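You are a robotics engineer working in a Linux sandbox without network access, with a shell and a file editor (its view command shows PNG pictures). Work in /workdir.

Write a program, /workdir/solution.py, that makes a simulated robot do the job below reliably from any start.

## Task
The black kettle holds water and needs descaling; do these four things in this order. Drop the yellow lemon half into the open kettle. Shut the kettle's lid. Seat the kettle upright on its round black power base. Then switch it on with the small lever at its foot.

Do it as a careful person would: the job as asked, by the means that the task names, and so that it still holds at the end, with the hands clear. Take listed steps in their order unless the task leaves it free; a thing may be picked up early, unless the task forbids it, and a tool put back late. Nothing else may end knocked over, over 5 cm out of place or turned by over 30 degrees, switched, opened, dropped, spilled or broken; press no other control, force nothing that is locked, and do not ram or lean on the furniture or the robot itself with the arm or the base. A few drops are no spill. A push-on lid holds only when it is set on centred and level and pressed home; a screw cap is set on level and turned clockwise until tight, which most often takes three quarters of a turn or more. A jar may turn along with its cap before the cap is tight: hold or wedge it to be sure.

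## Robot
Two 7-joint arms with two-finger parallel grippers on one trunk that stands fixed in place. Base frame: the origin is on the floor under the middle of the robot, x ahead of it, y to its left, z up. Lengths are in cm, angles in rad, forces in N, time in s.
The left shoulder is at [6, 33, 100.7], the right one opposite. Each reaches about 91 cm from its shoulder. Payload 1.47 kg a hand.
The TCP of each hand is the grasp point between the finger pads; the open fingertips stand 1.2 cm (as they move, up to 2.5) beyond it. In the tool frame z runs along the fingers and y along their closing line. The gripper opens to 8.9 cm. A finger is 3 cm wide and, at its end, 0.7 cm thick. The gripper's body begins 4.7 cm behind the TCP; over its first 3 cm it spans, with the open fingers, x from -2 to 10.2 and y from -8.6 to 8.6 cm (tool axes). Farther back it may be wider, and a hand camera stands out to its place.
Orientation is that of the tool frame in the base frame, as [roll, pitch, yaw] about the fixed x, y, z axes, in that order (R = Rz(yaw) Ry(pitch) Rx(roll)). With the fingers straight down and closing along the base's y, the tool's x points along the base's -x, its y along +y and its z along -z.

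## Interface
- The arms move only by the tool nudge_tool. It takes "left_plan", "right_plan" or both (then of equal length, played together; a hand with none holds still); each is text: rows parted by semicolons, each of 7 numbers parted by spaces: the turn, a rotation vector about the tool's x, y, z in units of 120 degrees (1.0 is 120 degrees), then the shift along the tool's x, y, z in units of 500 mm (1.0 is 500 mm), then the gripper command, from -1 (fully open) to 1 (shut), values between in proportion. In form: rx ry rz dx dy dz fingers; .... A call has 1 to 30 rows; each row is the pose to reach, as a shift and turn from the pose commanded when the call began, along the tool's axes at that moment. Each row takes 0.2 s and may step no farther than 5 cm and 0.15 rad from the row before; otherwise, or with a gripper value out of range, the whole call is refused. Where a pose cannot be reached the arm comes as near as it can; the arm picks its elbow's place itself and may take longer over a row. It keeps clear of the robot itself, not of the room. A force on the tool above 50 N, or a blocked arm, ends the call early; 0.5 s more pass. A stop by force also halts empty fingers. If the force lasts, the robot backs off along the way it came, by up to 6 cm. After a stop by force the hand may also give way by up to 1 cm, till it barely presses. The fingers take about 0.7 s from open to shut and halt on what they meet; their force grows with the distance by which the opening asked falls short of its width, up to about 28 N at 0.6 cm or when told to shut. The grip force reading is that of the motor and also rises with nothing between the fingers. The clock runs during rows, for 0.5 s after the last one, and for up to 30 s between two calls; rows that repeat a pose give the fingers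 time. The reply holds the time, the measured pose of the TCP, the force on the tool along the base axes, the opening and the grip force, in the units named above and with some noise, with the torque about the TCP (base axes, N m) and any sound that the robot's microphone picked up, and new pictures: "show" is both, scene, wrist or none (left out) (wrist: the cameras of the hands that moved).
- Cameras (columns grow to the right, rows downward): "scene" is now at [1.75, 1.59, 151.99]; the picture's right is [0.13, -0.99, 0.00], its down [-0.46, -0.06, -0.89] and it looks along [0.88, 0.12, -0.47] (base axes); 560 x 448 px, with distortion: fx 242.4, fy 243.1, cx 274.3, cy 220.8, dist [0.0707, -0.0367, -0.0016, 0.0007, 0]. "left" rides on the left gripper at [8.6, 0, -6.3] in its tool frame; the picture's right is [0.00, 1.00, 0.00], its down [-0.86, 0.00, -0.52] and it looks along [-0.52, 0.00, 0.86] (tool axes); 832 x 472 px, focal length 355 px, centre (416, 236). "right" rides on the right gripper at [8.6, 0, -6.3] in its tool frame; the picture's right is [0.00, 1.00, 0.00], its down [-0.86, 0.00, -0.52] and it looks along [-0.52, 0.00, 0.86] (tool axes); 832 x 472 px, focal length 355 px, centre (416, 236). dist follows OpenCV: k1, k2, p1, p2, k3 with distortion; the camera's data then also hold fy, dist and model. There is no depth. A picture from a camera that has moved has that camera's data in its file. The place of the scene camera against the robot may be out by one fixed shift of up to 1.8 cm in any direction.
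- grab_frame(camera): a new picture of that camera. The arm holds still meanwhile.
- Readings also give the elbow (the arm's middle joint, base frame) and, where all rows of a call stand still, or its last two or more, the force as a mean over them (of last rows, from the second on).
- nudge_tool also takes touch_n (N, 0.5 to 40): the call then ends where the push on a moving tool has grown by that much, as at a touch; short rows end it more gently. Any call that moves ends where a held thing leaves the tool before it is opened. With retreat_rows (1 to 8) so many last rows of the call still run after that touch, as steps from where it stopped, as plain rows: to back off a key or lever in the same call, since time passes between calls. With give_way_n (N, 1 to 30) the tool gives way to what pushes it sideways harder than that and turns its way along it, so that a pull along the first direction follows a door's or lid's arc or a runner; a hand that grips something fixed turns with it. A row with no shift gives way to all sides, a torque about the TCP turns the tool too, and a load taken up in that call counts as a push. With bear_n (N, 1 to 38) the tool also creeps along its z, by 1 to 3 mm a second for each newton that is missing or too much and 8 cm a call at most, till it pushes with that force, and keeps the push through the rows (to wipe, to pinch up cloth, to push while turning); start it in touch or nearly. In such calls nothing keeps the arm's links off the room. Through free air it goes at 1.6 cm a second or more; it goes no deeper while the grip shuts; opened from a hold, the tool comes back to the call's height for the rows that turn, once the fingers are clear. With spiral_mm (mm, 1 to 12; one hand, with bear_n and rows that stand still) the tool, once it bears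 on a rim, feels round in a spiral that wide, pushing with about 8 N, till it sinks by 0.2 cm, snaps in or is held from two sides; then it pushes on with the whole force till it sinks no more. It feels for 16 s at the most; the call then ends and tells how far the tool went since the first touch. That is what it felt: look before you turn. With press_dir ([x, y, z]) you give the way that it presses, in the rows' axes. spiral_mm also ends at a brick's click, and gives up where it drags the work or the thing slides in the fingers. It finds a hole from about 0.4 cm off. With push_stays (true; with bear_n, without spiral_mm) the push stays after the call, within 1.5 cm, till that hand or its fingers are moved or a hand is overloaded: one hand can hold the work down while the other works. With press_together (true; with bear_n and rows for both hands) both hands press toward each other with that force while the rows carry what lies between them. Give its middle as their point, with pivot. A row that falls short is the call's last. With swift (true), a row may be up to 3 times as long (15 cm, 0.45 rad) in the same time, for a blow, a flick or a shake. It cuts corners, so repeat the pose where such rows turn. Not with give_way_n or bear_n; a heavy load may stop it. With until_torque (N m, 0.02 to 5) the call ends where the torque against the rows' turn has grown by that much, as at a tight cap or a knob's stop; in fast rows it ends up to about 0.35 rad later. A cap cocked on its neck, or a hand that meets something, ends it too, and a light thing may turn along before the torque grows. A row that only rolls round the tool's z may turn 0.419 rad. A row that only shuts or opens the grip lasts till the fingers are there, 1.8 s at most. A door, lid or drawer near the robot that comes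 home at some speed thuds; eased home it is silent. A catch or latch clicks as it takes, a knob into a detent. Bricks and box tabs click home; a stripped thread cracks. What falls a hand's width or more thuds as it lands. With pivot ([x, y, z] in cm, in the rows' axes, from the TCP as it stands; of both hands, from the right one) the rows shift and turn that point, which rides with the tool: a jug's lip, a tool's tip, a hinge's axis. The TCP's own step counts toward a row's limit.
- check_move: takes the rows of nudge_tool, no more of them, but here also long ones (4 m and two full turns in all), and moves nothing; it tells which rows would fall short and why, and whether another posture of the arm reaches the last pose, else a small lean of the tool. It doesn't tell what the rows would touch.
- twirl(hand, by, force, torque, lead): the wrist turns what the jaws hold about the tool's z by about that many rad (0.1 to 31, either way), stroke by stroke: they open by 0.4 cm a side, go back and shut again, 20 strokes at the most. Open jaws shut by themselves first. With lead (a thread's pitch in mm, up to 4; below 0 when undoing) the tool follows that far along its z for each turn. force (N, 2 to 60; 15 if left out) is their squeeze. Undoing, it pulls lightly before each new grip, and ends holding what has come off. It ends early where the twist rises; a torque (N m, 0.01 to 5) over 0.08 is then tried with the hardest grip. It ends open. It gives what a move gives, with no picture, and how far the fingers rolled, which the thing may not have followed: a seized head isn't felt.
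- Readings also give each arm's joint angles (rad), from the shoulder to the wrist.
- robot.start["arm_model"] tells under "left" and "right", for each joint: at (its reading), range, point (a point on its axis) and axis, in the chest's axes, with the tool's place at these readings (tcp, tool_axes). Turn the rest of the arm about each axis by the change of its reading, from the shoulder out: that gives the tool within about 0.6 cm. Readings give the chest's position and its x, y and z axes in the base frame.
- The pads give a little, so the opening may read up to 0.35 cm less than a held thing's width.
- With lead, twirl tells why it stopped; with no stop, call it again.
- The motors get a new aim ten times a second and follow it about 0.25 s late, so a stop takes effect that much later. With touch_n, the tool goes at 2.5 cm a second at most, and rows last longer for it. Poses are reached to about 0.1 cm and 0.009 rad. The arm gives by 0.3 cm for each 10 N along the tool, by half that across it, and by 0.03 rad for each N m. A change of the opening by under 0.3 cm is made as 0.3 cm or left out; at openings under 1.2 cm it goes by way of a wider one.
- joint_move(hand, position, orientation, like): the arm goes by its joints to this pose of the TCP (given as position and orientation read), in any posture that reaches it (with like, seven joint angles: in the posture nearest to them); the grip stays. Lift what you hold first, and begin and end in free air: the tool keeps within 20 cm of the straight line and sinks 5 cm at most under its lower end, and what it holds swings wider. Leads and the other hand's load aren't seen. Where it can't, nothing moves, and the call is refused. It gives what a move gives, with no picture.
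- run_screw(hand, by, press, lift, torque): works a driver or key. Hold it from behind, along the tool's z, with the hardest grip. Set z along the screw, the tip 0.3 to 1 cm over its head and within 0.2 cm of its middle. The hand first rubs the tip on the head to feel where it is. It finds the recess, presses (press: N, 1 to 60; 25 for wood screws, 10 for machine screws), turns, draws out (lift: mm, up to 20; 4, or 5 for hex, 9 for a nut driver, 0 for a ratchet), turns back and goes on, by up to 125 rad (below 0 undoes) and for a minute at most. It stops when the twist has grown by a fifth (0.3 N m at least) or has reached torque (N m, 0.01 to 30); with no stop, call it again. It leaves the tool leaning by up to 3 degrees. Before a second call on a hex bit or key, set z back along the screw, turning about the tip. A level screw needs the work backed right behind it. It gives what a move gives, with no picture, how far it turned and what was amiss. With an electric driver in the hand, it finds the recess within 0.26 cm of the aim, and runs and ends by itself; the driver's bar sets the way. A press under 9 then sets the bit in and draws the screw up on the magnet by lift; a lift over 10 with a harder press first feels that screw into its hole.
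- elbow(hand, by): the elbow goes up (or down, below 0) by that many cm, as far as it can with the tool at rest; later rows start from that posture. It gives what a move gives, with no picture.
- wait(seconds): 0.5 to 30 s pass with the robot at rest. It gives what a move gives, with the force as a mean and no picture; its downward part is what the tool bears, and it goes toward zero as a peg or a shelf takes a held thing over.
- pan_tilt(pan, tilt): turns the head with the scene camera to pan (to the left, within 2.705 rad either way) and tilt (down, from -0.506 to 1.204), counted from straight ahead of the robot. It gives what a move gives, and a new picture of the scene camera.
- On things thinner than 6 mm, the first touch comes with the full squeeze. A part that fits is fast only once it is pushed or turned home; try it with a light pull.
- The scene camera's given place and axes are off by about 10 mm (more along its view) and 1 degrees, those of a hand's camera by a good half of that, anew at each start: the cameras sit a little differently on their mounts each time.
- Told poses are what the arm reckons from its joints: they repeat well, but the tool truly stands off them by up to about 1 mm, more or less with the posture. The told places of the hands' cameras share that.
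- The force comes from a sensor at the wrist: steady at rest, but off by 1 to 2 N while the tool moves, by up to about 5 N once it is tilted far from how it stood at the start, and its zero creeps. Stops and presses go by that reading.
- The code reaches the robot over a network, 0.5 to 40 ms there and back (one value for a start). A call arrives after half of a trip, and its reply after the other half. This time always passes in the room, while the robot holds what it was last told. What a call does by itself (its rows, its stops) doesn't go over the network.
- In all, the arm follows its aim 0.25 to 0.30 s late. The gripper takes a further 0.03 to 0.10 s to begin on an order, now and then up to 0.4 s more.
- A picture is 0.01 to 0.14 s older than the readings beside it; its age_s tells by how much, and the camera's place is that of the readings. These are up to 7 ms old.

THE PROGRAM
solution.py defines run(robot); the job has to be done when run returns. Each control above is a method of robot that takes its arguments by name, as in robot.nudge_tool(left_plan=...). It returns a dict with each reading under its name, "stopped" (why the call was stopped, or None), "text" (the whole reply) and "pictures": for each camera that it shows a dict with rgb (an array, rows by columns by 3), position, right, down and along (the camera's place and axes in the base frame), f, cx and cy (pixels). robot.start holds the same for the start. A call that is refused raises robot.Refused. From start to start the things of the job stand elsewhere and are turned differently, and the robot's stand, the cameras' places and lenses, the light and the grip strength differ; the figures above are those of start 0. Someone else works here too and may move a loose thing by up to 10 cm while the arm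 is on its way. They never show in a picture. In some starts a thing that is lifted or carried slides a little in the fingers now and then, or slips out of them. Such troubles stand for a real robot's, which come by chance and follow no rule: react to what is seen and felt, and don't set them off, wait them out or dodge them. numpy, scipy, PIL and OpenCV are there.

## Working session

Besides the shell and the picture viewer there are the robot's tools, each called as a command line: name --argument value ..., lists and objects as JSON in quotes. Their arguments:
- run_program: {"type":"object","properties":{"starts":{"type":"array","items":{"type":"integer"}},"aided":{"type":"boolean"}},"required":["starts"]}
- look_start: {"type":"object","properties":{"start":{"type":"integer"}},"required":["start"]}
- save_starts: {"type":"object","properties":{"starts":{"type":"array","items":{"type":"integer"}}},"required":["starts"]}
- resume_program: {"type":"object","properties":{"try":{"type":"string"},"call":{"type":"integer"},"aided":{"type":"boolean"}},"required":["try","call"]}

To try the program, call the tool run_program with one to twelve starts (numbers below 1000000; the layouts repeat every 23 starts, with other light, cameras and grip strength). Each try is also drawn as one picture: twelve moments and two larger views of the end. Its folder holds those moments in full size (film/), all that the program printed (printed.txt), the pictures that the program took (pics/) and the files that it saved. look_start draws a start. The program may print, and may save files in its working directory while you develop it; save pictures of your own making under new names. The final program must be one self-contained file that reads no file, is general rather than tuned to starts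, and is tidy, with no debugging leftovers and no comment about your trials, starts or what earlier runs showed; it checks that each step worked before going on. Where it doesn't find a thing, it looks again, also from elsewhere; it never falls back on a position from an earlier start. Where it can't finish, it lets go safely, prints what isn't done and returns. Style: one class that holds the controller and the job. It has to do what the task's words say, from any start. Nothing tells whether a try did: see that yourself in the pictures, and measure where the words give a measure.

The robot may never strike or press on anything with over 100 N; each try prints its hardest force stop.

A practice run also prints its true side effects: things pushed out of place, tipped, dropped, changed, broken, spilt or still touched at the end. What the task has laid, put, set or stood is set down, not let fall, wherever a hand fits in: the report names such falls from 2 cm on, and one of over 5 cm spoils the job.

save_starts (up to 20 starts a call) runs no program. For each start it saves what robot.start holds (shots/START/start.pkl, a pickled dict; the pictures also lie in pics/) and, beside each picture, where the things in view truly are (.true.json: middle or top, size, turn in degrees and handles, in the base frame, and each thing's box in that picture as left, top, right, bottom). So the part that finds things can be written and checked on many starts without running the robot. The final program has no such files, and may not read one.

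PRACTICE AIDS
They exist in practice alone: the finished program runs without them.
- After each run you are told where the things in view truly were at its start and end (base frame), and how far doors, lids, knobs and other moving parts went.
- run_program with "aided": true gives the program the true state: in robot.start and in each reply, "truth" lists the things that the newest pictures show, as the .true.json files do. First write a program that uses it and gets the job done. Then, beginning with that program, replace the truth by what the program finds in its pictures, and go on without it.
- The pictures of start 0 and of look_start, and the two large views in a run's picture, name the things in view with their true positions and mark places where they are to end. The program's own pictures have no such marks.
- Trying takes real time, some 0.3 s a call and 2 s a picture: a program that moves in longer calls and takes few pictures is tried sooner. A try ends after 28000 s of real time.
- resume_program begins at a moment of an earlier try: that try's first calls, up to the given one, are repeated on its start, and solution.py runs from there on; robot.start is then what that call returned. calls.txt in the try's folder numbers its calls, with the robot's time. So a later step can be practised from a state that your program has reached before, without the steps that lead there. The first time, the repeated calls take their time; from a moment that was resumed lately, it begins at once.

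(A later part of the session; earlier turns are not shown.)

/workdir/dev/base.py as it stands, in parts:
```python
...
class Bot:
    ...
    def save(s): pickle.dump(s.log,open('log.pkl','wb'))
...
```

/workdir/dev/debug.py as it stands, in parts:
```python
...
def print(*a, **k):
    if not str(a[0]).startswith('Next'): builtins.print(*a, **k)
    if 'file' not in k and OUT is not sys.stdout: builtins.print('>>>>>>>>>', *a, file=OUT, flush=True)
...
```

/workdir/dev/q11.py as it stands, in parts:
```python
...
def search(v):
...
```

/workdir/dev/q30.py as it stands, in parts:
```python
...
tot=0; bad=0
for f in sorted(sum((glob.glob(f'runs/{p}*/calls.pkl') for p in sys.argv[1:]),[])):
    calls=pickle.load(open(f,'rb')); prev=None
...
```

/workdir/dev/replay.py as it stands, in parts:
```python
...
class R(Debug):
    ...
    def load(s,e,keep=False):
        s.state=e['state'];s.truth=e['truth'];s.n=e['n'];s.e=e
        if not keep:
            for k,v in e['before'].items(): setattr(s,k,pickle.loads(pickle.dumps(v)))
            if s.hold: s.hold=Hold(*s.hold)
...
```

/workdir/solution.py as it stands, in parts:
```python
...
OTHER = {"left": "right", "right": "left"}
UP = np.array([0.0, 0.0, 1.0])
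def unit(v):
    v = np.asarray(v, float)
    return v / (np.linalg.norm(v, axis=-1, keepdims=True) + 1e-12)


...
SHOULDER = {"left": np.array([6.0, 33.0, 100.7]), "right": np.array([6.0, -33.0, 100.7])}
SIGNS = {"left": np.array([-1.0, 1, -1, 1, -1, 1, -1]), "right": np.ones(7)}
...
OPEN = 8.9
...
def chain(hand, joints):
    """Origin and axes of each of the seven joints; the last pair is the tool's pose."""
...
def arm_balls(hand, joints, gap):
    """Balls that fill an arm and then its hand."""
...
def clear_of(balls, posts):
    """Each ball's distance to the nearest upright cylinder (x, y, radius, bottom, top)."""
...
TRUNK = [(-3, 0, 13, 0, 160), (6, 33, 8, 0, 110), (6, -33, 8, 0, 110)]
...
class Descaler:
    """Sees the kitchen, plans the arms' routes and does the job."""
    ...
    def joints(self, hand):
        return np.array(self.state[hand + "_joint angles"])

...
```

```bash
cd /workdir; ls runs/046_start263; ls runs/046_start263/film; ls runs/046_start263/pics | sed -n 1,400p | grep png | tr '\n' ' ' | cut -c1-3000; sed -n 170,400p runs/046_start263/trace.txt | cut -c1-160 | grep -v 'look' 
```

```text
calls.pkl
calls.txt
film
film.png
log.pkl
pics
printed.txt
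solution.py
trace.txt
00_0s.png
01_860s.png
02_1090s.png
03_1203s.png
04_1289s.png
05_1348s.png
06_1419s.png
07_1448s.png
08_1464s.png
09_1499s.png
10_1543s.png
11_1574s.png
000_left.png 000_right.png 000_scene.png 011_scene.png 012_scene.png 013_left.png 014_right.png 024_scene.png 025_left.png 026_right.png 028_scene.png 029_left.png 030_right.png 038_scene.png 039_left.png 040_right.png 044_scene.png 045_left.png 046_right.png 051_scene.png 052_left.png 053_right.png 056_scene.png 057_left.png 058_right.png 066_scene.png 067_left.png 068_right.png 082_scene.png 083_scene.png 084_left.png 085_right.png 093_scene.png 094_left.png 095_right.png 097_scene.png 098_left.png 099_right.png 1000_right.png 1002_scene.png 1003_left.png 1004_right.png 1010_scene.png 1011_left.png 1012_right.png 1016_scene.png 1017_left.png 1018_right.png 1026_scene.png 1027_left.png 1028_right.png 1040_scene.png 1041_scene.png 1042_left.png 1043_right.png 1053_scene.png 1054_left.png 1055_right.png 1057_scene.png 1058_left.png 1059_right.png 1065_scene.png 1066_left.png 1067_right.png 1070_scene.png 1071_left.png 1072_right.png 1074_scene.png 1075_left.png 1076_right.png 1079_scene.png 1080_left.png 1081_right.png 1087_scene.png 1088_left.png 1089_right.png 1101_scene.png 1102_scene.png 1103_left.png 1104_right.png 110_scene.png 1113_scene.png 1114_left.png 1115_right.png 1117_scene.png 1118_left.png 1119_right.png 111_left.png 1125_scene.png 1126_left.png 1127_right.png 112_right.png 1130_scene.png 1131_left.png 1132_right.png 1135_scene.png 1136_left.png 1137_right.png 1139_scene.png 1140_left.png 1141_right.png 1144_scene.png 1145_left.png 1146_right.png 1148_scene.png 1149_left.png 114_scene.png 1150_right.png 1157_scene.png 1158_left.png 1159_right.png 115_left.png 116_right.png 1173_scene.png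 1174_scene.png 1175_left.png 1176_right.png 1185_scene.png 1186_left.png 1187_right.png 1189_scene.png 118_scene.png 1190_left.png 1191_right.png 1198_scene.png 1199_left.png 119_left.png 1200_right.png 1203_scene.png 1204_left.png 1205_right.png 1207_scene.png 1208_left.png 1209_right.png 120_right.png 1211_scene.png 1212_left.png 1213_right.png 1215_scene.png 1216_left.png 1217_right.png 1220_scene.png 1221_left.png 1222_right.png 1229_scene.png 1230_left.png 1231_right.png 123_scene.png 1244_scene.png 1245_scene.png 1246_left.png 1247_right.png 124_left.png 1256_scene.png 1257_left.png 1258_right.png 125_right.png 1260_scene.png 1261_left.png 1262_right.png 1268_scene.png 1269_left.png 1270_right.png 1273_scene.png 1274_left.png 1275_right.png 1278_scene.png 1279_left.png 1280_right.png 1283_scene.png 1284_left.png 1285_right.png 1288_scene.png 1289_left.png 1290_right.png 1296_scene.png 1297_left.png 1298_right.png 132_scene.png 133_scene.png 134_left.png 135_right.png 141_scene.png 142_left.png 143_right.png 145_scene.png 146_left.png 147_right.png 156_scene.png 157_scene.png 158_left.png 159_right.png 169_scene.png 170_left.png 171_right.png 173_scene.png 174_left.png 175_right.png 181_scene.png 182_left.png 
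800   972 STOP stopped in row 11 (right hand): the force on the tool changed by as much as was asked; the [0.0, -0.2, 0.7] [0.1, -1.1, -8.2]
>>>>>>>>> Setback: stopped in row 6 (right hand): the force on the tool changed by as much as was asked; the commanded pose now lies on the row's line, as far a
823   999 lid 0.01
>>>>>>>>> Next: seat the kettle on its base.
823   999 == approach seat_route(np.float64(-1.4871350847912812),) right 3.5 [0.7  0.44 0.11 0.46 0.72 0.13]
840  1020 grip 0.0 4.64 [-1.7, -1.0, -0.1] [-0.9, 0.42, -0.12]
865  1048 STOP stopped in row 9 (right hand): the force on the tool changed by as much as was asked; the  [-0.4, -0.3, 0.7] [-0.6, -0.8, -8.1]
888  1074 lid 0.00
>>>>>>>>> Next: seat the kettle on its base.
888  1074 == approach seat_route(np.float64(-0.3703232012450708),) right 3.2 [0.86 0.16 0.95 0.5  0.51 0.66]
905  1096 grip 0.0 4.73 [-0.7, -1.0, -0.4] [-0.86, 0.66, -0.21]
912  1104 STOP stopped in row 6 (right hand): the force on the tool changed by as much as was asked; the  [-0.2, -0.2, 0.9] [0.6, -0.2, -8.0]
941  1149 STOP stopped in row 8 (right hand): the force on the tool changed by as much as was asked; the  [-0.4, -0.3, 0.6] [-2.1, 0.6, -8.0]
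964  1183 lid 0.00
>>>>>>>>> Next: seat the kettle on its base.
964  1183 == approach shift_routehandle_hold() right 3.4 [0.66 0.6  0.55 0.56 0.   0.55]
982  1210 grip 0.0 4.44 [1.3, -0.3, -5.5] [-0.96, 0.64, -0.23]
995  1231 STOP stopped in row 13 (right hand): the force on the tool changed by as much as was asked; the [-0.4, 0.4, 0.9] [0.8, 0.6, -10.0]
1018  1259 lid 0.13
>>>>>>>>> Next: seat the kettle on its base.
1018  1259 == approach seat_route(None,) right 1.2 [0.79 0.47 0.45 0.44 0.28 0.13]
1036  1284 grip 0.0 4.81 [0.1, -1.6, -0.6] [-1.16, 0.32, -0.16]
1058  1308 STOP stopped in row 11 (right hand): the force on the tool changed by as much as was asked; the [-0.3, 0.3, 1.2] [0.7, -0.4, -7.6]
1079  1331 lid 0.01
>>>>>>>>> Next: seat the kettle on its base.
1079  1331 == approach seat_route(np.float64(-1.3795162029395969),) right 3.1 [0.98 0.17 0.26 0.5  0.56 0.14]
1096  1354 grip 0.0 4.67 [-1.5, -1.0, -0.5] [-0.88, 0.68, -0.22]
1113  1373 STOP stopped in row 7 (right hand): the force on the tool changed by as much as was asked; the  [-0.1, 0.4, 1.1] [1.3, 1.3, -11.8]
1127  1384 STOP stopped in row 8 (right hand): the force on the tool changed by as much as was asked; the  [-0.1, 0.4, 1.1] [0.0, 2.2, -7.7]
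1151  1419 lid 0.00
>>>>>>>>> Next: seat the kettle on its base.
1151  1419 == approach seat_route(np.float64(-0.24676827623570707),) right 3.0 [0.69 0.15 0.36 0.5  0.48 0.06]
1169  1442 grip 0.0 4.73 [-1.1, 1.1, -0.9] [-0.94, 0.48, -0.25]
1198  1471 STOP stopped in row 9 (right hand): the force on the tool changed by as much as was asked; the  [-0.3, 0.2, 1.1] [-0.9, 0.6, -8.8]
1222  1499 lid 0.00
>>>>>>>>> Next: seat the kettle on its base.
1222  1499 == approach seat_route(np.float64(-2.352244859839039),) right 5.4 [0.79 0.39 0.43 0.52 1.   0.69]
1240  1522 grip 0.0 4.81 [-1.3, 0.0, -1.2] [-1.05, 0.35, -0.16]
1267  1551 STOP stopped in row 8 (right hand): the force on the tool changed by as much as was asked; the  [0.1, 0.0, 0.9] [0.0, 0.3, -8.7]
>>>>>>>>> Not done: switch the kettle on
1284  1574 end cpu 208
```

```bash
cd /workdir; cat > /tmp/m.py <<'E'
import pickle,numpy as np,cv2
log=pickle.load(open('runs/046_start263/log.pkl','rb'))
want=[12,141,168,197,226,231,271,352,420,555,751,1018]
tiles=[]
for n in want:
    e=[l for l in log if l['n']==n][0]
    T=e['truth']['kettle base']; c=np.array(T['centre'])
    row=[]
    for v in e['pics']:
        r=(c-v['position'])@v['axes']
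        if r[2]<1: row.append(np.zeros((240,240,3),np.uint8)); continue
        f=v['f']; u=v['cx']+f*r[0]/r[2]; w=v['cy']+f*r[1]/r[2]; s=max(int(f*22/r[2]),20)
        M=np.array([[120/s,0,120-u*120/s],[0,120/s,120-w*120/s]])
        im=cv2.warpAffine(v['rgb'],M,(240,240),flags=cv2.INTER_CUBIC)
        im=(255*(im/255.)**0.6).astype(np.uint8)
        row.append(im)
    t=np.hstack(row); cv2.putText(t,str(n),(4,16),0,0.6,(255,0,0),2); tiles.append(t)
im=np.vstack([np.hstack(tiles[i:i+2]) for i in range(0,len(tiles),2)])
cv2.imwrite('/tmp/m.png',im[...,::-1])
E
python3 /tmp/m.py
```

```text
Traceback (most recent call last):
  File "/tmp/m.py", line 7, in <module>
    T=e['truth']['kettle base']; c=np.array(T['centre'])
                                            ~^^^^^^^^^^
KeyError: 'centre'
```

View /tmp/m.png

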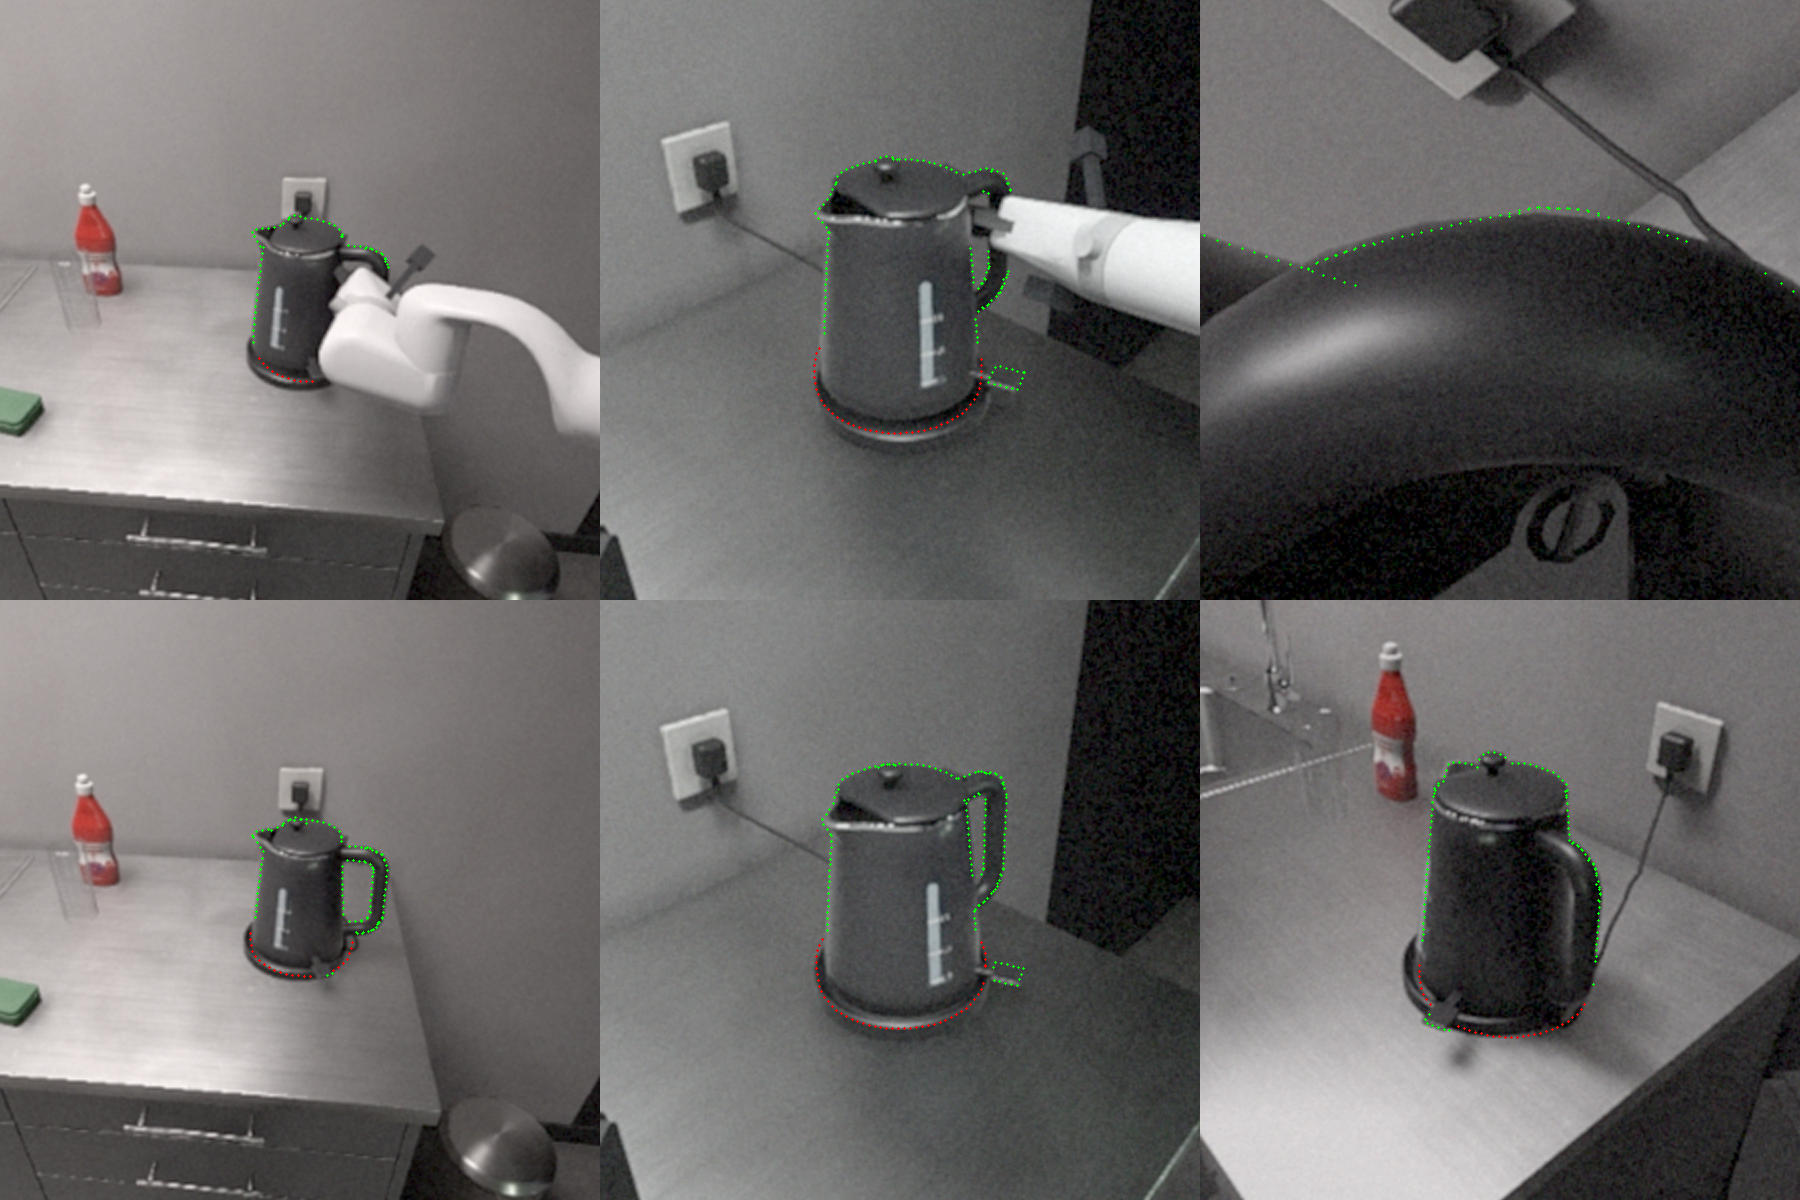

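```bash
cd /workdir; sed -i "s/c=np.array(T\['centre'\])/c=np.array(T.get('top') or T['centre'])/" /tmp/m.py; python3 /tmp/m.py && echo ok
```

```text
ok
```

View /tmp/m.png

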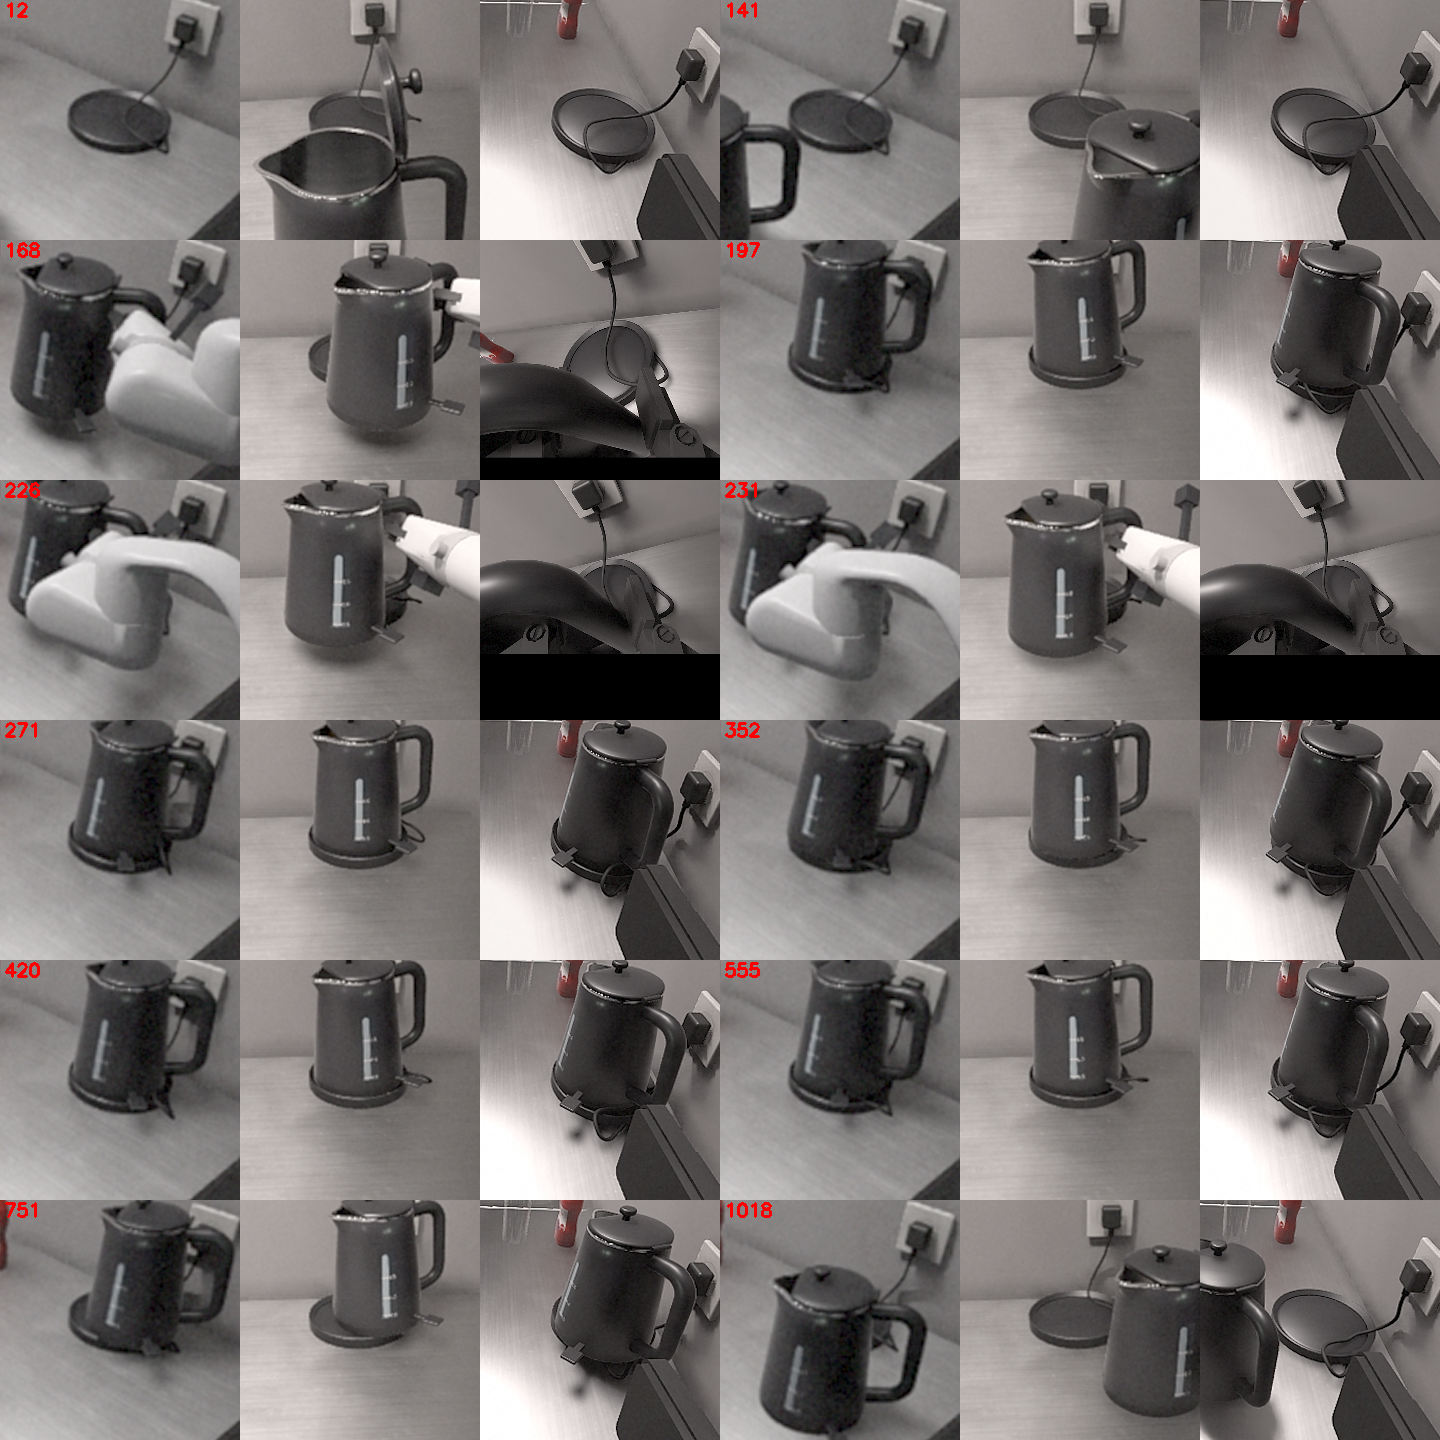

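```bash
cd /workdir; ls dev; cat > dev/q35.py <<'E'
import pickle,sys,glob,numpy as np,math
np.set_printoptions(precision=2, suppress=True, linewidth=190)
rows=[]
for f in sorted(sum((glob.glob(f'runs/{p}*/log.pkl') for p in sys.argv[1:]),[])):
    log=pickle.load(open(f,'rb'))
    tr=open(f.replace('log.pkl','trace.txt')).read()
    surveys={int(l.split()[0]) for l in tr.splitlines() if ' lid 0' in l}
    for e,nx in zip(log,log[1:]+[None]):
        if e['n'] not in surveys or 'kettle' not in e['truth'] or 'kettle base' not in e['truth']: continue
        k=e['truth']['kettle']; b=e['truth']['kettle base']
        line=[l for l in tr.splitlines() if l.split()[:1]==[str(e['n'])] and 'look' in l][0]
        if nx is None:
            y=math.radians(k['yaw']); t=np.array([k['centre'][0]-3.17*math.cos(y), k['centre'][1]-3.17*math.sin(y), k['centre'][2]-9.8])
            import re
            m=re.search(r'K[\d/]+\((\S+) (\S+) z(\S+) y\S+ t([\d.]+)/',line); mb=re.search(r'B[\d/]+\((\S+) (\S+)\)',line)
            if not m or not mb: continue
            K=t+[float(m[1]),float(m[2]),float(m[3])]; B=np.array(b['top'][:2])+[float(mb[1]),float(mb[2])]; tilt=float(m[4])
        else:
            P=nx['before']['poses']; K=P['kettle']; B=P['base']; tilt=np.degrees(np.hypot(*K[4:]))
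        ap=np.linalg.norm(K[:2]-B[:2])
        if ap<3: rows.append((k['centre'][2],k['tilt'],ap,tilt,K[2]-92.65,f.split('/')[1],e['n']))
rows.sort()
ok=[r for r in rows if r[0]<102.5]
a=np.array([r[2:5] for r in ok]); print('seated',len(ok),'pct',np.percentile(a,[1,50,90,99,100],axis=0))
s=a[:,2]+7.6*np.radians(a[:,1]); print('high edge',np.percentile(s,[50,90,97,99,100]))
for r in sorted(ok,key=lambda r:-(r[4]+7.6*np.radians(r[3])))[:8]+sorted(ok,key=lambda r:-r[2])[:5]: print('  ok %.1f %d ap %.2f tilt %.1f z %.2f'%r[:5],r[5:],'%.2f'%(r[4]+7.6*np.radians(r[3])))
for r in rows:
    if r[0]>=102.5: print('%.1f %d ap %.2f tilt %.1f z %.2f'%r[:5],r[5:],'%.2f'%(r[4]+7.6*np.radians(r[3])))
E
python3 dev/q35.py 037 038 039 041 042 043 044 045 046; grep -n -A25 'lamp' runs/046_start274/trace.txt | head -40 | cut -c1-150
```

```text
armfit.py
base.py
crops.py
debug.py
dims.pkl
e1.py
e10.py
e2.py
e3.py
e4.py
e5.py
e6.py
e7.py
e8.py
e9.py
ed.py
faults.py
faults2.py
faults3.py
fitdims.py
kin0.py
lib.py
mk.sh
mkres.py
mont.py
park.py
q1.py
q10.py
q11.py
q12.py
q13.py
q14.py
q15.py
q16.py
q17.py
q18.py
q19.py
q19b.py
q2.py
q20.py
q21.py
q22.py
q23.py
q24.py
q25.py
q26.py
q3.py
q30.py
q31.py
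q32.py
q33.py
q34.py
q4.py
q5.py
q6.py
q7.py
q8.py
q9.py
rect.py
regress.py
replay.py
scenes.pkl
scenes.py
shape.py
summ.py
t1.py
t_arm.py
t_first.py
t_plan.py
t_see.py
t_syn.py
x_cord.py
x_drop.py
x_frame.py
x_give.py
x_plough.py
x_rim.py
x_slip.py
x_slip2.py
x_sw.py
x_touch.py
x_wedge.py
seated 91 pct [[ 0.04  0.07 -0.15]
 [ 0.3   0.6  -0.04]
 [ 0.5   1.1   0.05]
 [ 0.76  1.52  0.07]
 [ 0.8   1.73  0.08]]
high edge [0.05 0.13 0.16 0.21 0.25]
  ok 102.4 0 ap 0.80 tilt 1.5 z 0.05 ('045_start274', 226) 0.25
  ok 102.4 0 ap 0.08 tilt 1.2 z 0.05 ('039_start21', 169) 0.21
  ok 102.4 0 ap 0.41 tilt 0.9 z 0.05 ('038_start44', 166) 0.17
  ok 102.4 0 ap 0.75 tilt 0.7 z 0.06 ('045_start274', 203) 0.16
  ok 102.4 0 ap 0.38 tilt 0.8 z 0.05 ('046_start99', 192) 0.16
  ok 102.4 0 ap 0.07 tilt 1.7 z -0.08 ('046_start274', 232) 0.15
  ok 102.4 0 ap 0.17 tilt 1.4 z -0.05 ('045_start263', 314) 0.14
  ok 102.4 0 ap 0.28 tilt 0.6 z 0.06 ('039_start21', 145) 0.13
  ok 102.4 0 ap 0.80 tilt 1.5 z 0.05 ('045_start274', 226) 0.25
  ok 102.4 0 ap 0.75 tilt 0.7 z 0.06 ('045_start274', 203) 0.16
  ok 102.4 0 ap 0.65 tilt 1.2 z -0.04 ('046_start118', 188) 0.13
  ok 102.4 0 ap 0.63 tilt 0.2 z 0.01 ('046_start148', 257) 0.04
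  ok 102.4 0 ap 0.62 tilt 1.2 z -0.05 ('046_start118', 216) 0.11
102.6 3 ap 0.42 tilt 3.1 z 0.41 ('046_start274', 167) 0.82
102.6 3 ap 0.82 tilt 1.9 z 0.41 ('046_start274', 143) 0.66
102.7 2 ap 0.17 tilt 3.3 z 0.20 ('046_start263', 271) 0.63
102.8 2 ap 0.41 tilt 3.3 z 0.25 ('046_start263', 964) 0.69
102.8 2 ap 0.55 tilt 3.2 z 0.26 ('046_start263', 1222) 0.69
102.8 2 ap 0.76 tilt 2.8 z 0.32 ('046_start263', 620) 0.69
102.8 2 ap 0.97 tilt 2.4 z 0.28 ('046_start263', 684) 0.60
102.8 2 ap 1.09 tilt 2.4 z 0.33 ('046_start263', 420) 0.65
102.8 2 ap 1.11 tilt 2.4 z 0.33 ('046_start263', 484) 0.66
102.8 3 ap 0.15 tilt 3.5 z 0.31 ('046_start263', 888) 0.77
102.8 3 ap 0.20 tilt 3.4 z 0.31 ('046_start263', 555) 0.77
102.8 3 ap 0.53 tilt 3.4 z 0.23 ('046_start263', 1151) 0.68
102.9 3 ap 0.22 tilt 3.3 z 0.28 ('046_start263', 1079) 0.72
103.0 3 ap 0.90 tilt 3.6 z 0.50 ('045_start263', 219) 0.97
103.1 1 ap 1.22 tilt 1.7 z 0.55 ('046_start148', 189) 0.77
103.1 1 ap 2.28 tilt 1.2 z 0.71 ('046_start263', 352) 0.87
103.1 3 ap 1.07 tilt 3.7 z 0.57 ('041_start240', 194) 1.06
103.1 4 ap 0.91 tilt 4.7 z 0.51 ('046_start263', 197) 1.13
44:160   212 lamp 159
45-167   218 look  K73(0.4 0.8 z0.3 y-0 t3.1/3) B77(0.2 0.3)
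46-167   218 lid 0.06
47->>>>>>>>> Next: seat the kettle on its base.
48-167   218 == approach seat_route(np.float64(-0.1815852016141897),) left 3.2 [0.06 0.04 0.64 0.52 0.48 0.83]
49-178   233 look  K66/39(0.2 0.3 z0.0 y0 t2.1/3) B61/47(0.2 0.3)
50-182   238 look  K61/57(0.2 0.4 z0.0 y0 t2.5/3) B72(-0.1 0.1)
51-185   250 grip 0.0 4.69 [0.5, -1.4, -1.9] [-0.04, 1.16, 0.43]
52-186   253 heard: click
53-190   254 look  K67(-0.0 0.3 z0.1 y-0 t2.0/3) BMISS
54-195   263 look  K68(-0.0 -0.0 z0.1 y-1 t0.8/1) BMISS
55-200   266 look  K68(-0.1 -0.0 z-0.0 y-2 t0.0/1) BMISS
56-204   270 look  K63(0.1 -0.3 z-0.1 y-3 t0.3/2) BMISS
57-209   274 look  K66(0.0 -0.0 z-0.1 y-2 t1.2/2) BMISS
58-211   280 STOP stopped in row 12 (left hand): the force on the tool changed by as much as was asked; the  [2.8, -1.8, -8.4] [-0.1, 0.0, 0.2]
59-217   285 look  K70(0.5 0.3 z-0.2 y-3 t1.8/0) B28/25MISS
60-232   306 look  K73(0.5 0.6 z-0.0 y-1 t1.7/0) B79(0.4 0.3)
61-232   306 lid 0.07
62->>>>>>>>> Next: switch the kettle on.
63-232   306 == approach lever_route left 0.3 [0.4  0.47 0.59 0.61 0.97 1.  ]
64-238   311 look  K77(0.1 -0.2 z-0.3 y-2 t0.3/0) B75(0.8 0.1)
65-242   314 look  K68/68(-0.1 -0.2 z-0.1 y-4 t0.7/0) B80(0.1 0.2)
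66-244   324 heard: click
67-244   324 STOP stopped in row 21 (left hand): the force on the tool changed by as much as was asked; the  [1.5, -2.2, 1.6] [0.0, 0.2, 0.4]
68-249   328 look  K70(0.1 -0.1 z-0.1 y-2 t0.2/0) B74(0.8 0.0)
69:249   328 lamp 169
70-257   334 look  K72(0.0 0.5 z-0.0 y-0 t1.3/0) B79(0.4 0.2)
71-257   334 lid 0.08
72->>>>>>>>> Done.
73-257   334 end cpu 56
```

```bash
cd /workdir; cat > dev/q34.py <<'E'
import pickle,sys,numpy as np
exec(open('/workdir/solution.py').read().split('import pickle, time')[0])
np.set_printoptions(precision=2,suppress=True,linewidth=170)
for run in ['046_start95','046_start118','045_start95','045_start118']:
  try: calls=pickle.load(open(f'runs/{run}/calls.pkl','rb'))
  except FileNotFoundError: continue
  print(run)
  for i in range(0,7):
    n,c,k,st=calls[i]
    if c!='joint_move': continue
    class R: start=calls[0][3]
    d=Descaler(R()); d.state=dict(calls[max(i-1,0)][3]); h=k['hand']
    a,b=d.joints(h),np.array(k['like'])
    way=a+np.linspace(0,1,9)[:,None]*(b-a)
    balls=arm_balls(h,way,8.9)
    oth=arm_balls(OTHER[h],d.joints(OTHER[h]),8.9)
    dd=np.linalg.norm(balls[:,:,None,:3]-oth[:,:3],axis=-1)-balls[:,:,None,3]-oth[:,3]
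    print(n,h,'like',b,'tcp',chain(h,b)[0][6],'got',np.array(st[h+'_joint angles']),'other',dd.min((1,2)).min().round(1),'trunk',clear_of(balls,TRUNK).min().round(1), 'head',st['head pan, tilt'])
    if i==2: print(st['text'][:600])
E
python3 dev/q34.py; cat dev/mkres.py | head -40; cat dev/x_plough.py
```

```text
046_start95
1 left like [ 0.4  -0.24 -0.15  1.32  0.36  2.08 -2.2 ] tcp [ 34.13  17.46 130.46] got [ 0.4  -0.24 -0.15  1.32  0.36  2.08 -2.2 ] other 12.3 trunk 5.6 head [0.311, 0.597]
2 left like [-0.   -0.13 -0.22  1.25  0.76  2.04 -1.97] tcp [ 41.81  23.87 134.17] got [-0.01 -0.12 -0.22  1.24  0.76  2.05 -1.97] other 12.3 trunk 5.6 head [0.311, 0.597]
3 left like [-0.5  -0.35 -0.21  1.75  1.08  1.79 -1.82] tcp [ 43.22  37.9  133.47] got [-1.37  0.35  1.05  1.   -2.34 -1.65  1.61] other 21.7 trunk 5.0 head [0.311, 0.597]
clock: 8.7
left_position: [43.23, 37.96, 133.48]
left_orientation: [-2.534, -1.021, -1.698]
left_ft_force: [-1.6, 0.0, 2.1]
left_moment: [0.26, 0.08, 0.23]
left_finger_gap: 8.88
left_finger_force: 0.0
left_joint angles: [-1.367, 0.351, 1.052, 1.004, -2.342, -1.648, 1.609]
left_elbow: [13.0, 44.3, 127.28]
right_position: [31.11, -7.4, 129.62]
right_orientation: [-3.14, 0.0, 3.142]
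right_ft_force: [0.2, -0.3, 0.2]
right_moment: [0.05, 0.03, 0.0]
right_finger_gap: 8.88
right_finger_force: 0.2
right_joint angles: [0.66, -0.091, 0.12, 1.131, 0.01, 2.1, -2.356]
right_elbow: [7.6, -30.88, 130.4]
ches
4 left like [-1.4   0.24  0.87  1.11 -1.82 -1.31  1.17] tcp [ 50.23  39.19 144.14] got [-1.35  0.23  0.8   1.1  -1.8  -1.32  1.18] other 34.2 trunk 4.9 head [0.311, 0.597]
5 left like [-1.43  0.12  0.7   1.22 -1.3  -0.96  0.74] tcp [ 52.26  49.2  155.83] got [-1.46  0.14  0.74  1.2  -1.31 -0.96  0.74] other 37.7 trunk 5.6 head [0.311, 0.597]
6 left like [-1.47  0.01  0.52  1.32 -0.77 -0.62  0.3 ] tcp [ 45.66  64.51 163.69] got [-1.53  0.01  0.58  1.32 -0.79 -0.62  0.32] other 36.8 trunk 6.0 head [0.311, 0.597]
7 left like [-1.5  -0.1   0.34  1.43 -0.25 -0.28 -0.13] tcp [ 31.55  78.19 164.28] got [-1.62 -0.1   0.41  1.41 -0.39 -0.28  0.03] other 35.1 trunk 6.1 head [0.311, 0.597]
046_start118
1 left like [ 0.49 -0.23 -0.21  1.22  0.29  2.19 -2.23] tcp [ 32.33  19.56 131.69] got [ 0.48 -0.23 -0.21  1.22  0.29  2.19 -2.22] other 16.4 trunk 5.7 head [0.274, 0.517]
2 left like [ 0.06 -0.1  -0.27  1.16  0.66  2.18 -2.04] tcp [ 39.28  25.56 133.43] got [ 0.07 -0.1  -0.28  1.16  0.66  2.18 -2.04] other 16.4 trunk 5.7 head [0.274, 0.517]
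3 left like [-0.4  -0.34 -0.24  1.7   1.02  1.86 -1.85] tcp [ 42.13  35.06 133.19] got [ 1.83 -0.47 -1.78  0.91 -2.62 -1.66  1.73] other 24.9 trunk 5.1 head [0.274, 0.517]
clock: 8.4
left_position: [42.14, 35.1, 133.22]
left_orientation: [-2.573, -0.965, -1.806]
left_ft_force: [3.7, 0.0, 1.7]
left_moment: [0.22, 0.36, -0.46]
left_finger_gap: 8.88
left_finger_force: 0.0
left_joint angles: [1.833, -0.473, -1.784, 0.908, -2.623, -1.658, 1.726]
left_elbow: [14.69, 45.48, 126.31]
right_position: [30.26, -10.56, 129.67]
right_orientation: [3.142, 0.002, 3.141]
right_ft_force: [0.0, 0.1, -0.1]
right_moment: [-0.02, 0.0, 0.0]
right_finger_gap: 8.88
right_finger_force: 0.0
right_joint angles: [0.677, -0.188, 0.054, 1.234, 0.01, 2.096, -2.405]
right_elbow: [5.58, -32.99, 
4 left like [ 1.34 -0.33 -1.53  0.96 -2.04 -1.14  1.24] tcp [ 44.07  34.14 153.81] got [ 1.36 -0.32 -1.57  0.94 -2.04 -1.15  1.24] other 33.9 trunk 4.0 head [0.274, 0.517]
5 left like [ 0.84 -0.18 -1.27  1.   -1.47 -0.62  0.75] tcp [ 44.66  41.12 169.82] got [ 0.86 -0.19 -1.27  1.   -1.48 -0.61  0.74] other 36.5 trunk 5.1 head [0.274, 0.517]
6 left like [ 0.34 -0.03 -1.02  1.05 -0.89 -0.1   0.26] tcp [ 46.58  58.12 172.09] got [ 0.35 -0.03 -1.03  1.05 -0.9  -0.1   0.27] other 38.3 trunk 5.8 head [0.274, 0.517]
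7 left like [-0.15  0.11 -0.76  1.1  -0.31  0.42 -0.24] tcp [ 46.07  79.37 156.64] got [-0.16  0.11 -0.76  1.1  -0.3   0.41 -0.24] other 37.6 trunk 6.0 head [0.274, 0.517]
# usage: mkres.py run n  -> prints code that restores the program's knowledge at look n of that run
exec(open('/workdir/dev/replay.py').read())
e=[x for x in logs(sys.argv[1]) if x['n']==int(sys.argv[2])][0]
r=R(); r.load(e); r.say=lambda *a:None; r.look(*e['names'])
print('KNOWN=dict(poses={%s},mounts=np.array(%r),mount_trust=np.array(%r),lid=%r)'%(','.join('%r:np.array(%r)'%(k,v.tolist()) for k,v in r.poses.items()),r.mounts.tolist(),r.mount_trust.tolist(),r.lid))
if r.hold: print('KNOWN["hold"]=Hold(%r,np.array(%r),np.array(%r));KNOWN["asked"]={%r:0.0,%r:OPEN}'%(r.hold.hand,r.hold.offset.tolist(),r.hold.axes.tolist(),r.hold.hand,OTHER[r.hold.hand]))
class X(Debug):
    def tr(s,tag,h='right'):
        s.look();k=s.truth['kettle']
        print(tag,s.poses['kettle'],'F',s.state[h+'_ft_force'],'|',k['centre'],k['yaw'],'tilt',k['tilt'],'foot',k['foot_top_z'][0],s.truth['kettle base'])
    def run(s):
        s.__dict__.update(KNOWN); s.tr('start'); h='right'; B=s.poses['base'][:3].copy(); yaw=-2.0
        d=axes_of(s.poses['counter'])@unit([1,-.7,0])
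        try:
            s.bring(B-13*d+4*UP,yaw,1.5); s.tr('over')
            for k in (13,9,5,2,0):
                s.bring(B-k*d+2.55*UP,yaw,.7); s.tr('in %d'%k)
            s.set_down(2.3,7.4); s.tr('down'); s.back_out(); s.tr('out'); s.travel(h,REST); s.tr('rest')
        finally: pickle.dump(s.log, open('log.pkl', 'wb'))
def run(robot): X(robot).run()
```

```bash
cd /workdir; cat > dev/q36.py <<'E'
import pickle,sys,glob,numpy as np
exec(open('/workdir/solution.py').read().split('import pickle, time')[0])
np.set_printoptions(precision=2, suppress=True, linewidth=190)
rows=[]
for f in sorted(sum((glob.glob(f'runs/{p}*/calls.pkl') for p in sys.argv[1:]),[])):
    calls=pickle.load(open(f,'rb')); prev=None
    for n,c,k,s in calls:
        if c=='joint_move' and prev is not None:
            h=k['hand']; like=np.array(k['like']); got=np.array(s[h+'_joint angles']); was=np.array(prev[h+'_joint angles'])
            a=np.linalg.norm(arm_balls(h,like,OPEN)-arm_balls(h,got,OPEN),axis=1).max()
            elbow, wrist, tool = chain(h, like)[0][2::2] - SHOULDER[h]
            nrm=unit(np.cross(wrist, elbow)); ref=unit(np.cross(wrist, UP))
            sw=np.arctan2(np.cross(ref,nrm)@unit(wrist),nrm@ref)*SIGNS[h][0]
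            rows.append((a,np.abs(like-got).max(),sw,tool[2]-elbow[2],wrist[2]-elbow[2],s['clock']-prev['clock'],h=='left',*like,*was,n,int(f.split('/')[1][:3]),int(f.split('start')[1].split('/')[0])))
        prev=s
r=np.array(rows); np.save('/tmp/jm.npy',r); print(len(r))
for x in r[r[:,1]>0.5]: print(x[:14],x[-3:].astype(int))
import matplotlib; matplotlib.use('Agg'); import matplotlib.pyplot as plt
fig,ax=plt.subplots(1,2,figsize=(16,8))
for a,j in zip(ax,(3,4)):
    a.scatter(r[:,2],r[:,j],c=np.clip(r[:,1],0,0.5),s=6+40*(r[:,1]>.5),cmap='jet')
plt.savefig('/tmp/p.png')
E
python3 dev/q36.py 03 04
```

```text
4794
[ 6.88  1.46  0.07  7.71 14.42  2.7   0.    0.12 -0.14 -0.3   1.51  1.2   1.64 -1.76] [ 6 31 69]
[ 9.76  0.55 -2.08 13.25 23.97  2.4   0.    1.03  1.33 -2.32  1.2   1.9   1.54 -0.29] [58 32 99]
[12.24  0.7  -2.08 13.25 23.97  1.    0.    1.03  1.33 -2.32  1.2   1.9   1.54 -0.29] [60 32 99]
[14.43  0.85 -2.08 13.25 23.97  1.2   0.    1.03  1.33 -2.32  1.2   1.9   1.54 -0.29] [62 32 99]
[10.38  0.58 -2.08 13.25 23.97  1.8   0.    1.03  1.33 -2.32  1.2   1.9   1.54 -0.29] [64 32 99]
[12.91  0.74 -2.08 13.25 23.97  1.8   0.    1.03  1.33 -2.32  1.2   1.9   1.54 -0.29] [66 32 99]
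[ 9.34  0.5  -1.67  8.   17.58  1.3   0.    1.03  1.22 -1.99  1.28  1.7   1.22 -0.38] [67 32 99]
[17.38  0.66 -1.88 15.26 27.57  2.1   0.    0.89  1.17 -2.52  1.69  1.03  1.58 -0.2 ] [126  38  38]
[15.91  0.58 -1.73  9.72 24.55  1.4   0.    0.82  1.12 -2.34  1.59  0.54  1.66 -0.05] [131  38  38]
[ 9.93  0.52  1.78  8.68 23.24  1.1   0.   -2.01  1.09  2.14  1.09 -0.65  1.8  -0.79] [62 39 38]
[11.11  0.76 -2.22 20.02 19.51  1.1   0.    0.61  1.43 -2.33  0.94  2.45  1.03 -0.39] [34 39 41]
[ 9.71  0.56  1.78  7.65 24.31  1.2   0.   -1.88  1.01  2.12  0.94 -0.74  1.92 -0.79] [61 39 61]
[ 6.97  0.92  0.07  5.51  1.54  1.6   1.    0.55  0.54  0.12  1.21  0.13 -0.04 -0.2 ] [ 30  45 260]
[24.55  3.65  0.15  3.17 14.48  5.6   1.   -0.4  -0.34 -0.24  1.7   1.02  1.86 -1.85] [  3  46 118]
[21.08  3.43  0.14  3.52 13.47  5.9   1.   -0.5  -0.35 -0.21  1.75  1.08  1.79 -1.82] [ 3 46 95]Traceback (most recent call last):
  File "/workdir/dev/q36.py", line 18, in <module>
    import matplotlib; matplotlib.use('Agg'); import matplotlib.pyplot as plt
    ^^^^^^^^^^^^^^^^^
ModuleNotFoundError: No module named 'matplotlib'
```

```bash
cd /workdir; cat > /tmp/a.py <<'E'
import numpy as np
np.set_printoptions(precision=2, suppress=True, linewidth=190)
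r=np.load('/tmp/jm.npy')
for x in r[r[:,1]>1.0]:
    print('BAD',x[[1,5,6]],x[7:14],x[14:21],x[-3:].astype(int))
    d=np.linalg.norm(r[:,7:14]-x[7:14],axis=1)
    for y in r[np.argsort(d)[1:9]]: print('   ',y[[1,5,6]],y[7:14],y[14:21],y[-3:].astype(int))
E
python3 /tmp/a.py
```

```text
BAD [1.46 2.7  0.  ] [ 0.12 -0.14 -0.3   1.51  1.2   1.64 -1.76] [ 0.47 -0.18 -0.2   1.33  0.59  1.91 -2.09] [ 6 31 69]
    [0.01 1.4  0.  ] [ 0.1  -0.16 -0.27  1.55  1.21  1.61 -1.76] [ 0.41 -0.21 -0.14  1.43  0.6   1.85 -2.09] [  6  33 115]
    [0.02 1.5  0.  ] [ 0.1  -0.16 -0.28  1.56  1.21  1.61 -1.76] [ 0.4  -0.21 -0.14  1.43  0.6   1.86 -2.1 ] [  6  33 103]
    [0.01 1.4  0.  ] [ 0.14 -0.17 -0.31  1.56  1.2   1.61 -1.75] [ 0.47 -0.23 -0.19  1.44  0.59  1.86 -2.08] [  9  33 120]
    [0.02 1.4  0.  ] [ 0.1  -0.16 -0.28  1.56  1.21  1.61 -1.76] [ 0.41 -0.22 -0.15  1.44  0.6   1.86 -2.1 ] [ 6 31 34]
    [0.03 1.4  0.  ] [ 0.18 -0.18 -0.31  1.57  1.2   1.61 -1.76] [ 0.5  -0.24 -0.2   1.45  0.58  1.86 -2.09] [ 9 39 30]
    [0.03 1.5  0.  ] [ 0.05 -0.15 -0.27  1.55  1.21  1.61 -1.76] [ 0.37 -0.19 -0.13  1.41  0.61  1.85 -2.09] [  6  45 267]
    [0.01 1.7  0.  ] [ 0.16 -0.19 -0.32  1.58  1.19  1.61 -1.75] [ 0.52 -0.26 -0.22  1.47  0.57  1.87 -2.08] [ 6 35 50]
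    [0.01 1.6  0.  ] [ 0.16 -0.19 -0.32  1.58  1.19  1.61 -1.75] [ 0.51 -0.26 -0.22  1.47  0.58  1.87 -2.08] [ 6 34 55]
BAD [3.65 5.6  1.  ] [-0.4  -0.34 -0.24  1.7   1.02  1.86 -1.85] [ 0.07 -0.1  -0.28  1.16  0.66  2.18 -2.04] [  3  46 118]
    [3.43 5.9  1.  ] [-0.5  -0.35 -0.21  1.75  1.08  1.79 -1.82] [-0.01 -0.12 -0.22  1.24  0.76  2.05 -1.97] [ 3 46 95]
    [0.01 1.3  0.  ] [-0.36 -0.33 -0.28  1.73  0.92  1.64 -1.91] [ 0.14 -0.09 -0.36  1.23  0.45  1.75 -2.17] [  7  46 101]
    [0.03 1.3  1.  ] [-0.22 -0.39 -0.14  1.81  1.05  1.76 -1.81] [ 0.16 -0.21 -0.14  1.38  0.69  1.98 -1.95] [ 3 31 32]
    [0.01 1.2  0.  ] [-0.34 -0.39 -0.22  1.83  1.08  1.65 -1.94] [ 0.06 -0.21 -0.28  1.43  0.76  1.76 -2.21] [ 6 46 34]
    [0.03 1.2  1.  ] [-0.34 -0.46 -0.19  1.91  1.06  1.73 -1.84] [ 0.03 -0.34 -0.18  1.57  0.72  1.92 -2.01] [  3  45 271]
    [0.04 1.2  1.  ] [-0.21 -0.44 -0.18  1.86  1.06  1.75 -1.84] [ 0.11 -0.29 -0.17  1.48  0.72  1.97 -2.  ] [  3  33 115]
    [0.03 1.4  1.  ] [-0.21 -0.43 -0.18  1.86  1.06  1.75 -1.83] [ 0.12 -0.29 -0.17  1.48  0.72  1.96 -2.  ] [  3  33 119]
    [0.04 1.1  1.  ] [-0.22 -0.46 -0.19  1.88  1.06  1.76 -1.85] [ 0.1  -0.34 -0.18  1.52  0.72  1.97 -2.03] [ 3 31 77]
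BAD [3.43 5.9  1.  ] [-0.5  -0.35 -0.21  1.75  1.08  1.79 -1.82] [-0.01 -0.12 -0.22  1.24  0.76  2.05 -1.97] [ 3 46 95]
    [3.65 5.6  1.  ] [-0.4  -0.34 -0.24  1.7   1.02  1.86 -1.85] [ 0.07 -0.1  -0.28  1.16  0.66  2.18 -2.04] [  3  46 118]
    [0.01 1.2  0.  ] [-0.34 -0.39 -0.22  1.83  1.08  1.65 -1.94] [ 0.06 -0.21 -0.28  1.43  0.76  1.76 -2.21] [ 6 46 34]
    [0.03 1.2  1.  ] [-0.34 -0.46 -0.19  1.91  1.06  1.73 -1.84] [ 0.03 -0.34 -0.18  1.57  0.72  1.92 -2.01] [  3  45 271]
    [0.01 1.3  0.  ] [-0.36 -0.33 -0.28  1.73  0.92  1.64 -1.91] [ 0.14 -0.09 -0.36  1.23  0.45  1.75 -2.17] [  7  46 101]
    [0.04 1.1  1.  ] [-0.31 -0.47 -0.2   1.92  1.06  1.73 -1.84] [ 0.06 -0.37 -0.21  1.6   0.72  1.92 -2.02] [ 3 39 41]
    [0.01 1.2  0.  ] [-0.36 -0.36 -0.21  1.8   1.12  1.54 -1.87] [-0.07 -0.15 -0.23  1.36  0.85  1.54 -2.08] [  6  46 267]
    [0.03 1.3  1.  ] [-0.22 -0.39 -0.14  1.81  1.05  1.76 -1.81] [ 0.16 -0.21 -0.14  1.38  0.69  1.98 -1.95] [ 3 31 32]
    [0.03 1.2  1.  ] [-0.3  -0.37 -0.2   1.82  1.12  1.56 -1.85] [ 0.07 -0.15 -0.21  1.4   0.84  1.58 -2.04] [ 3 46 41]
```

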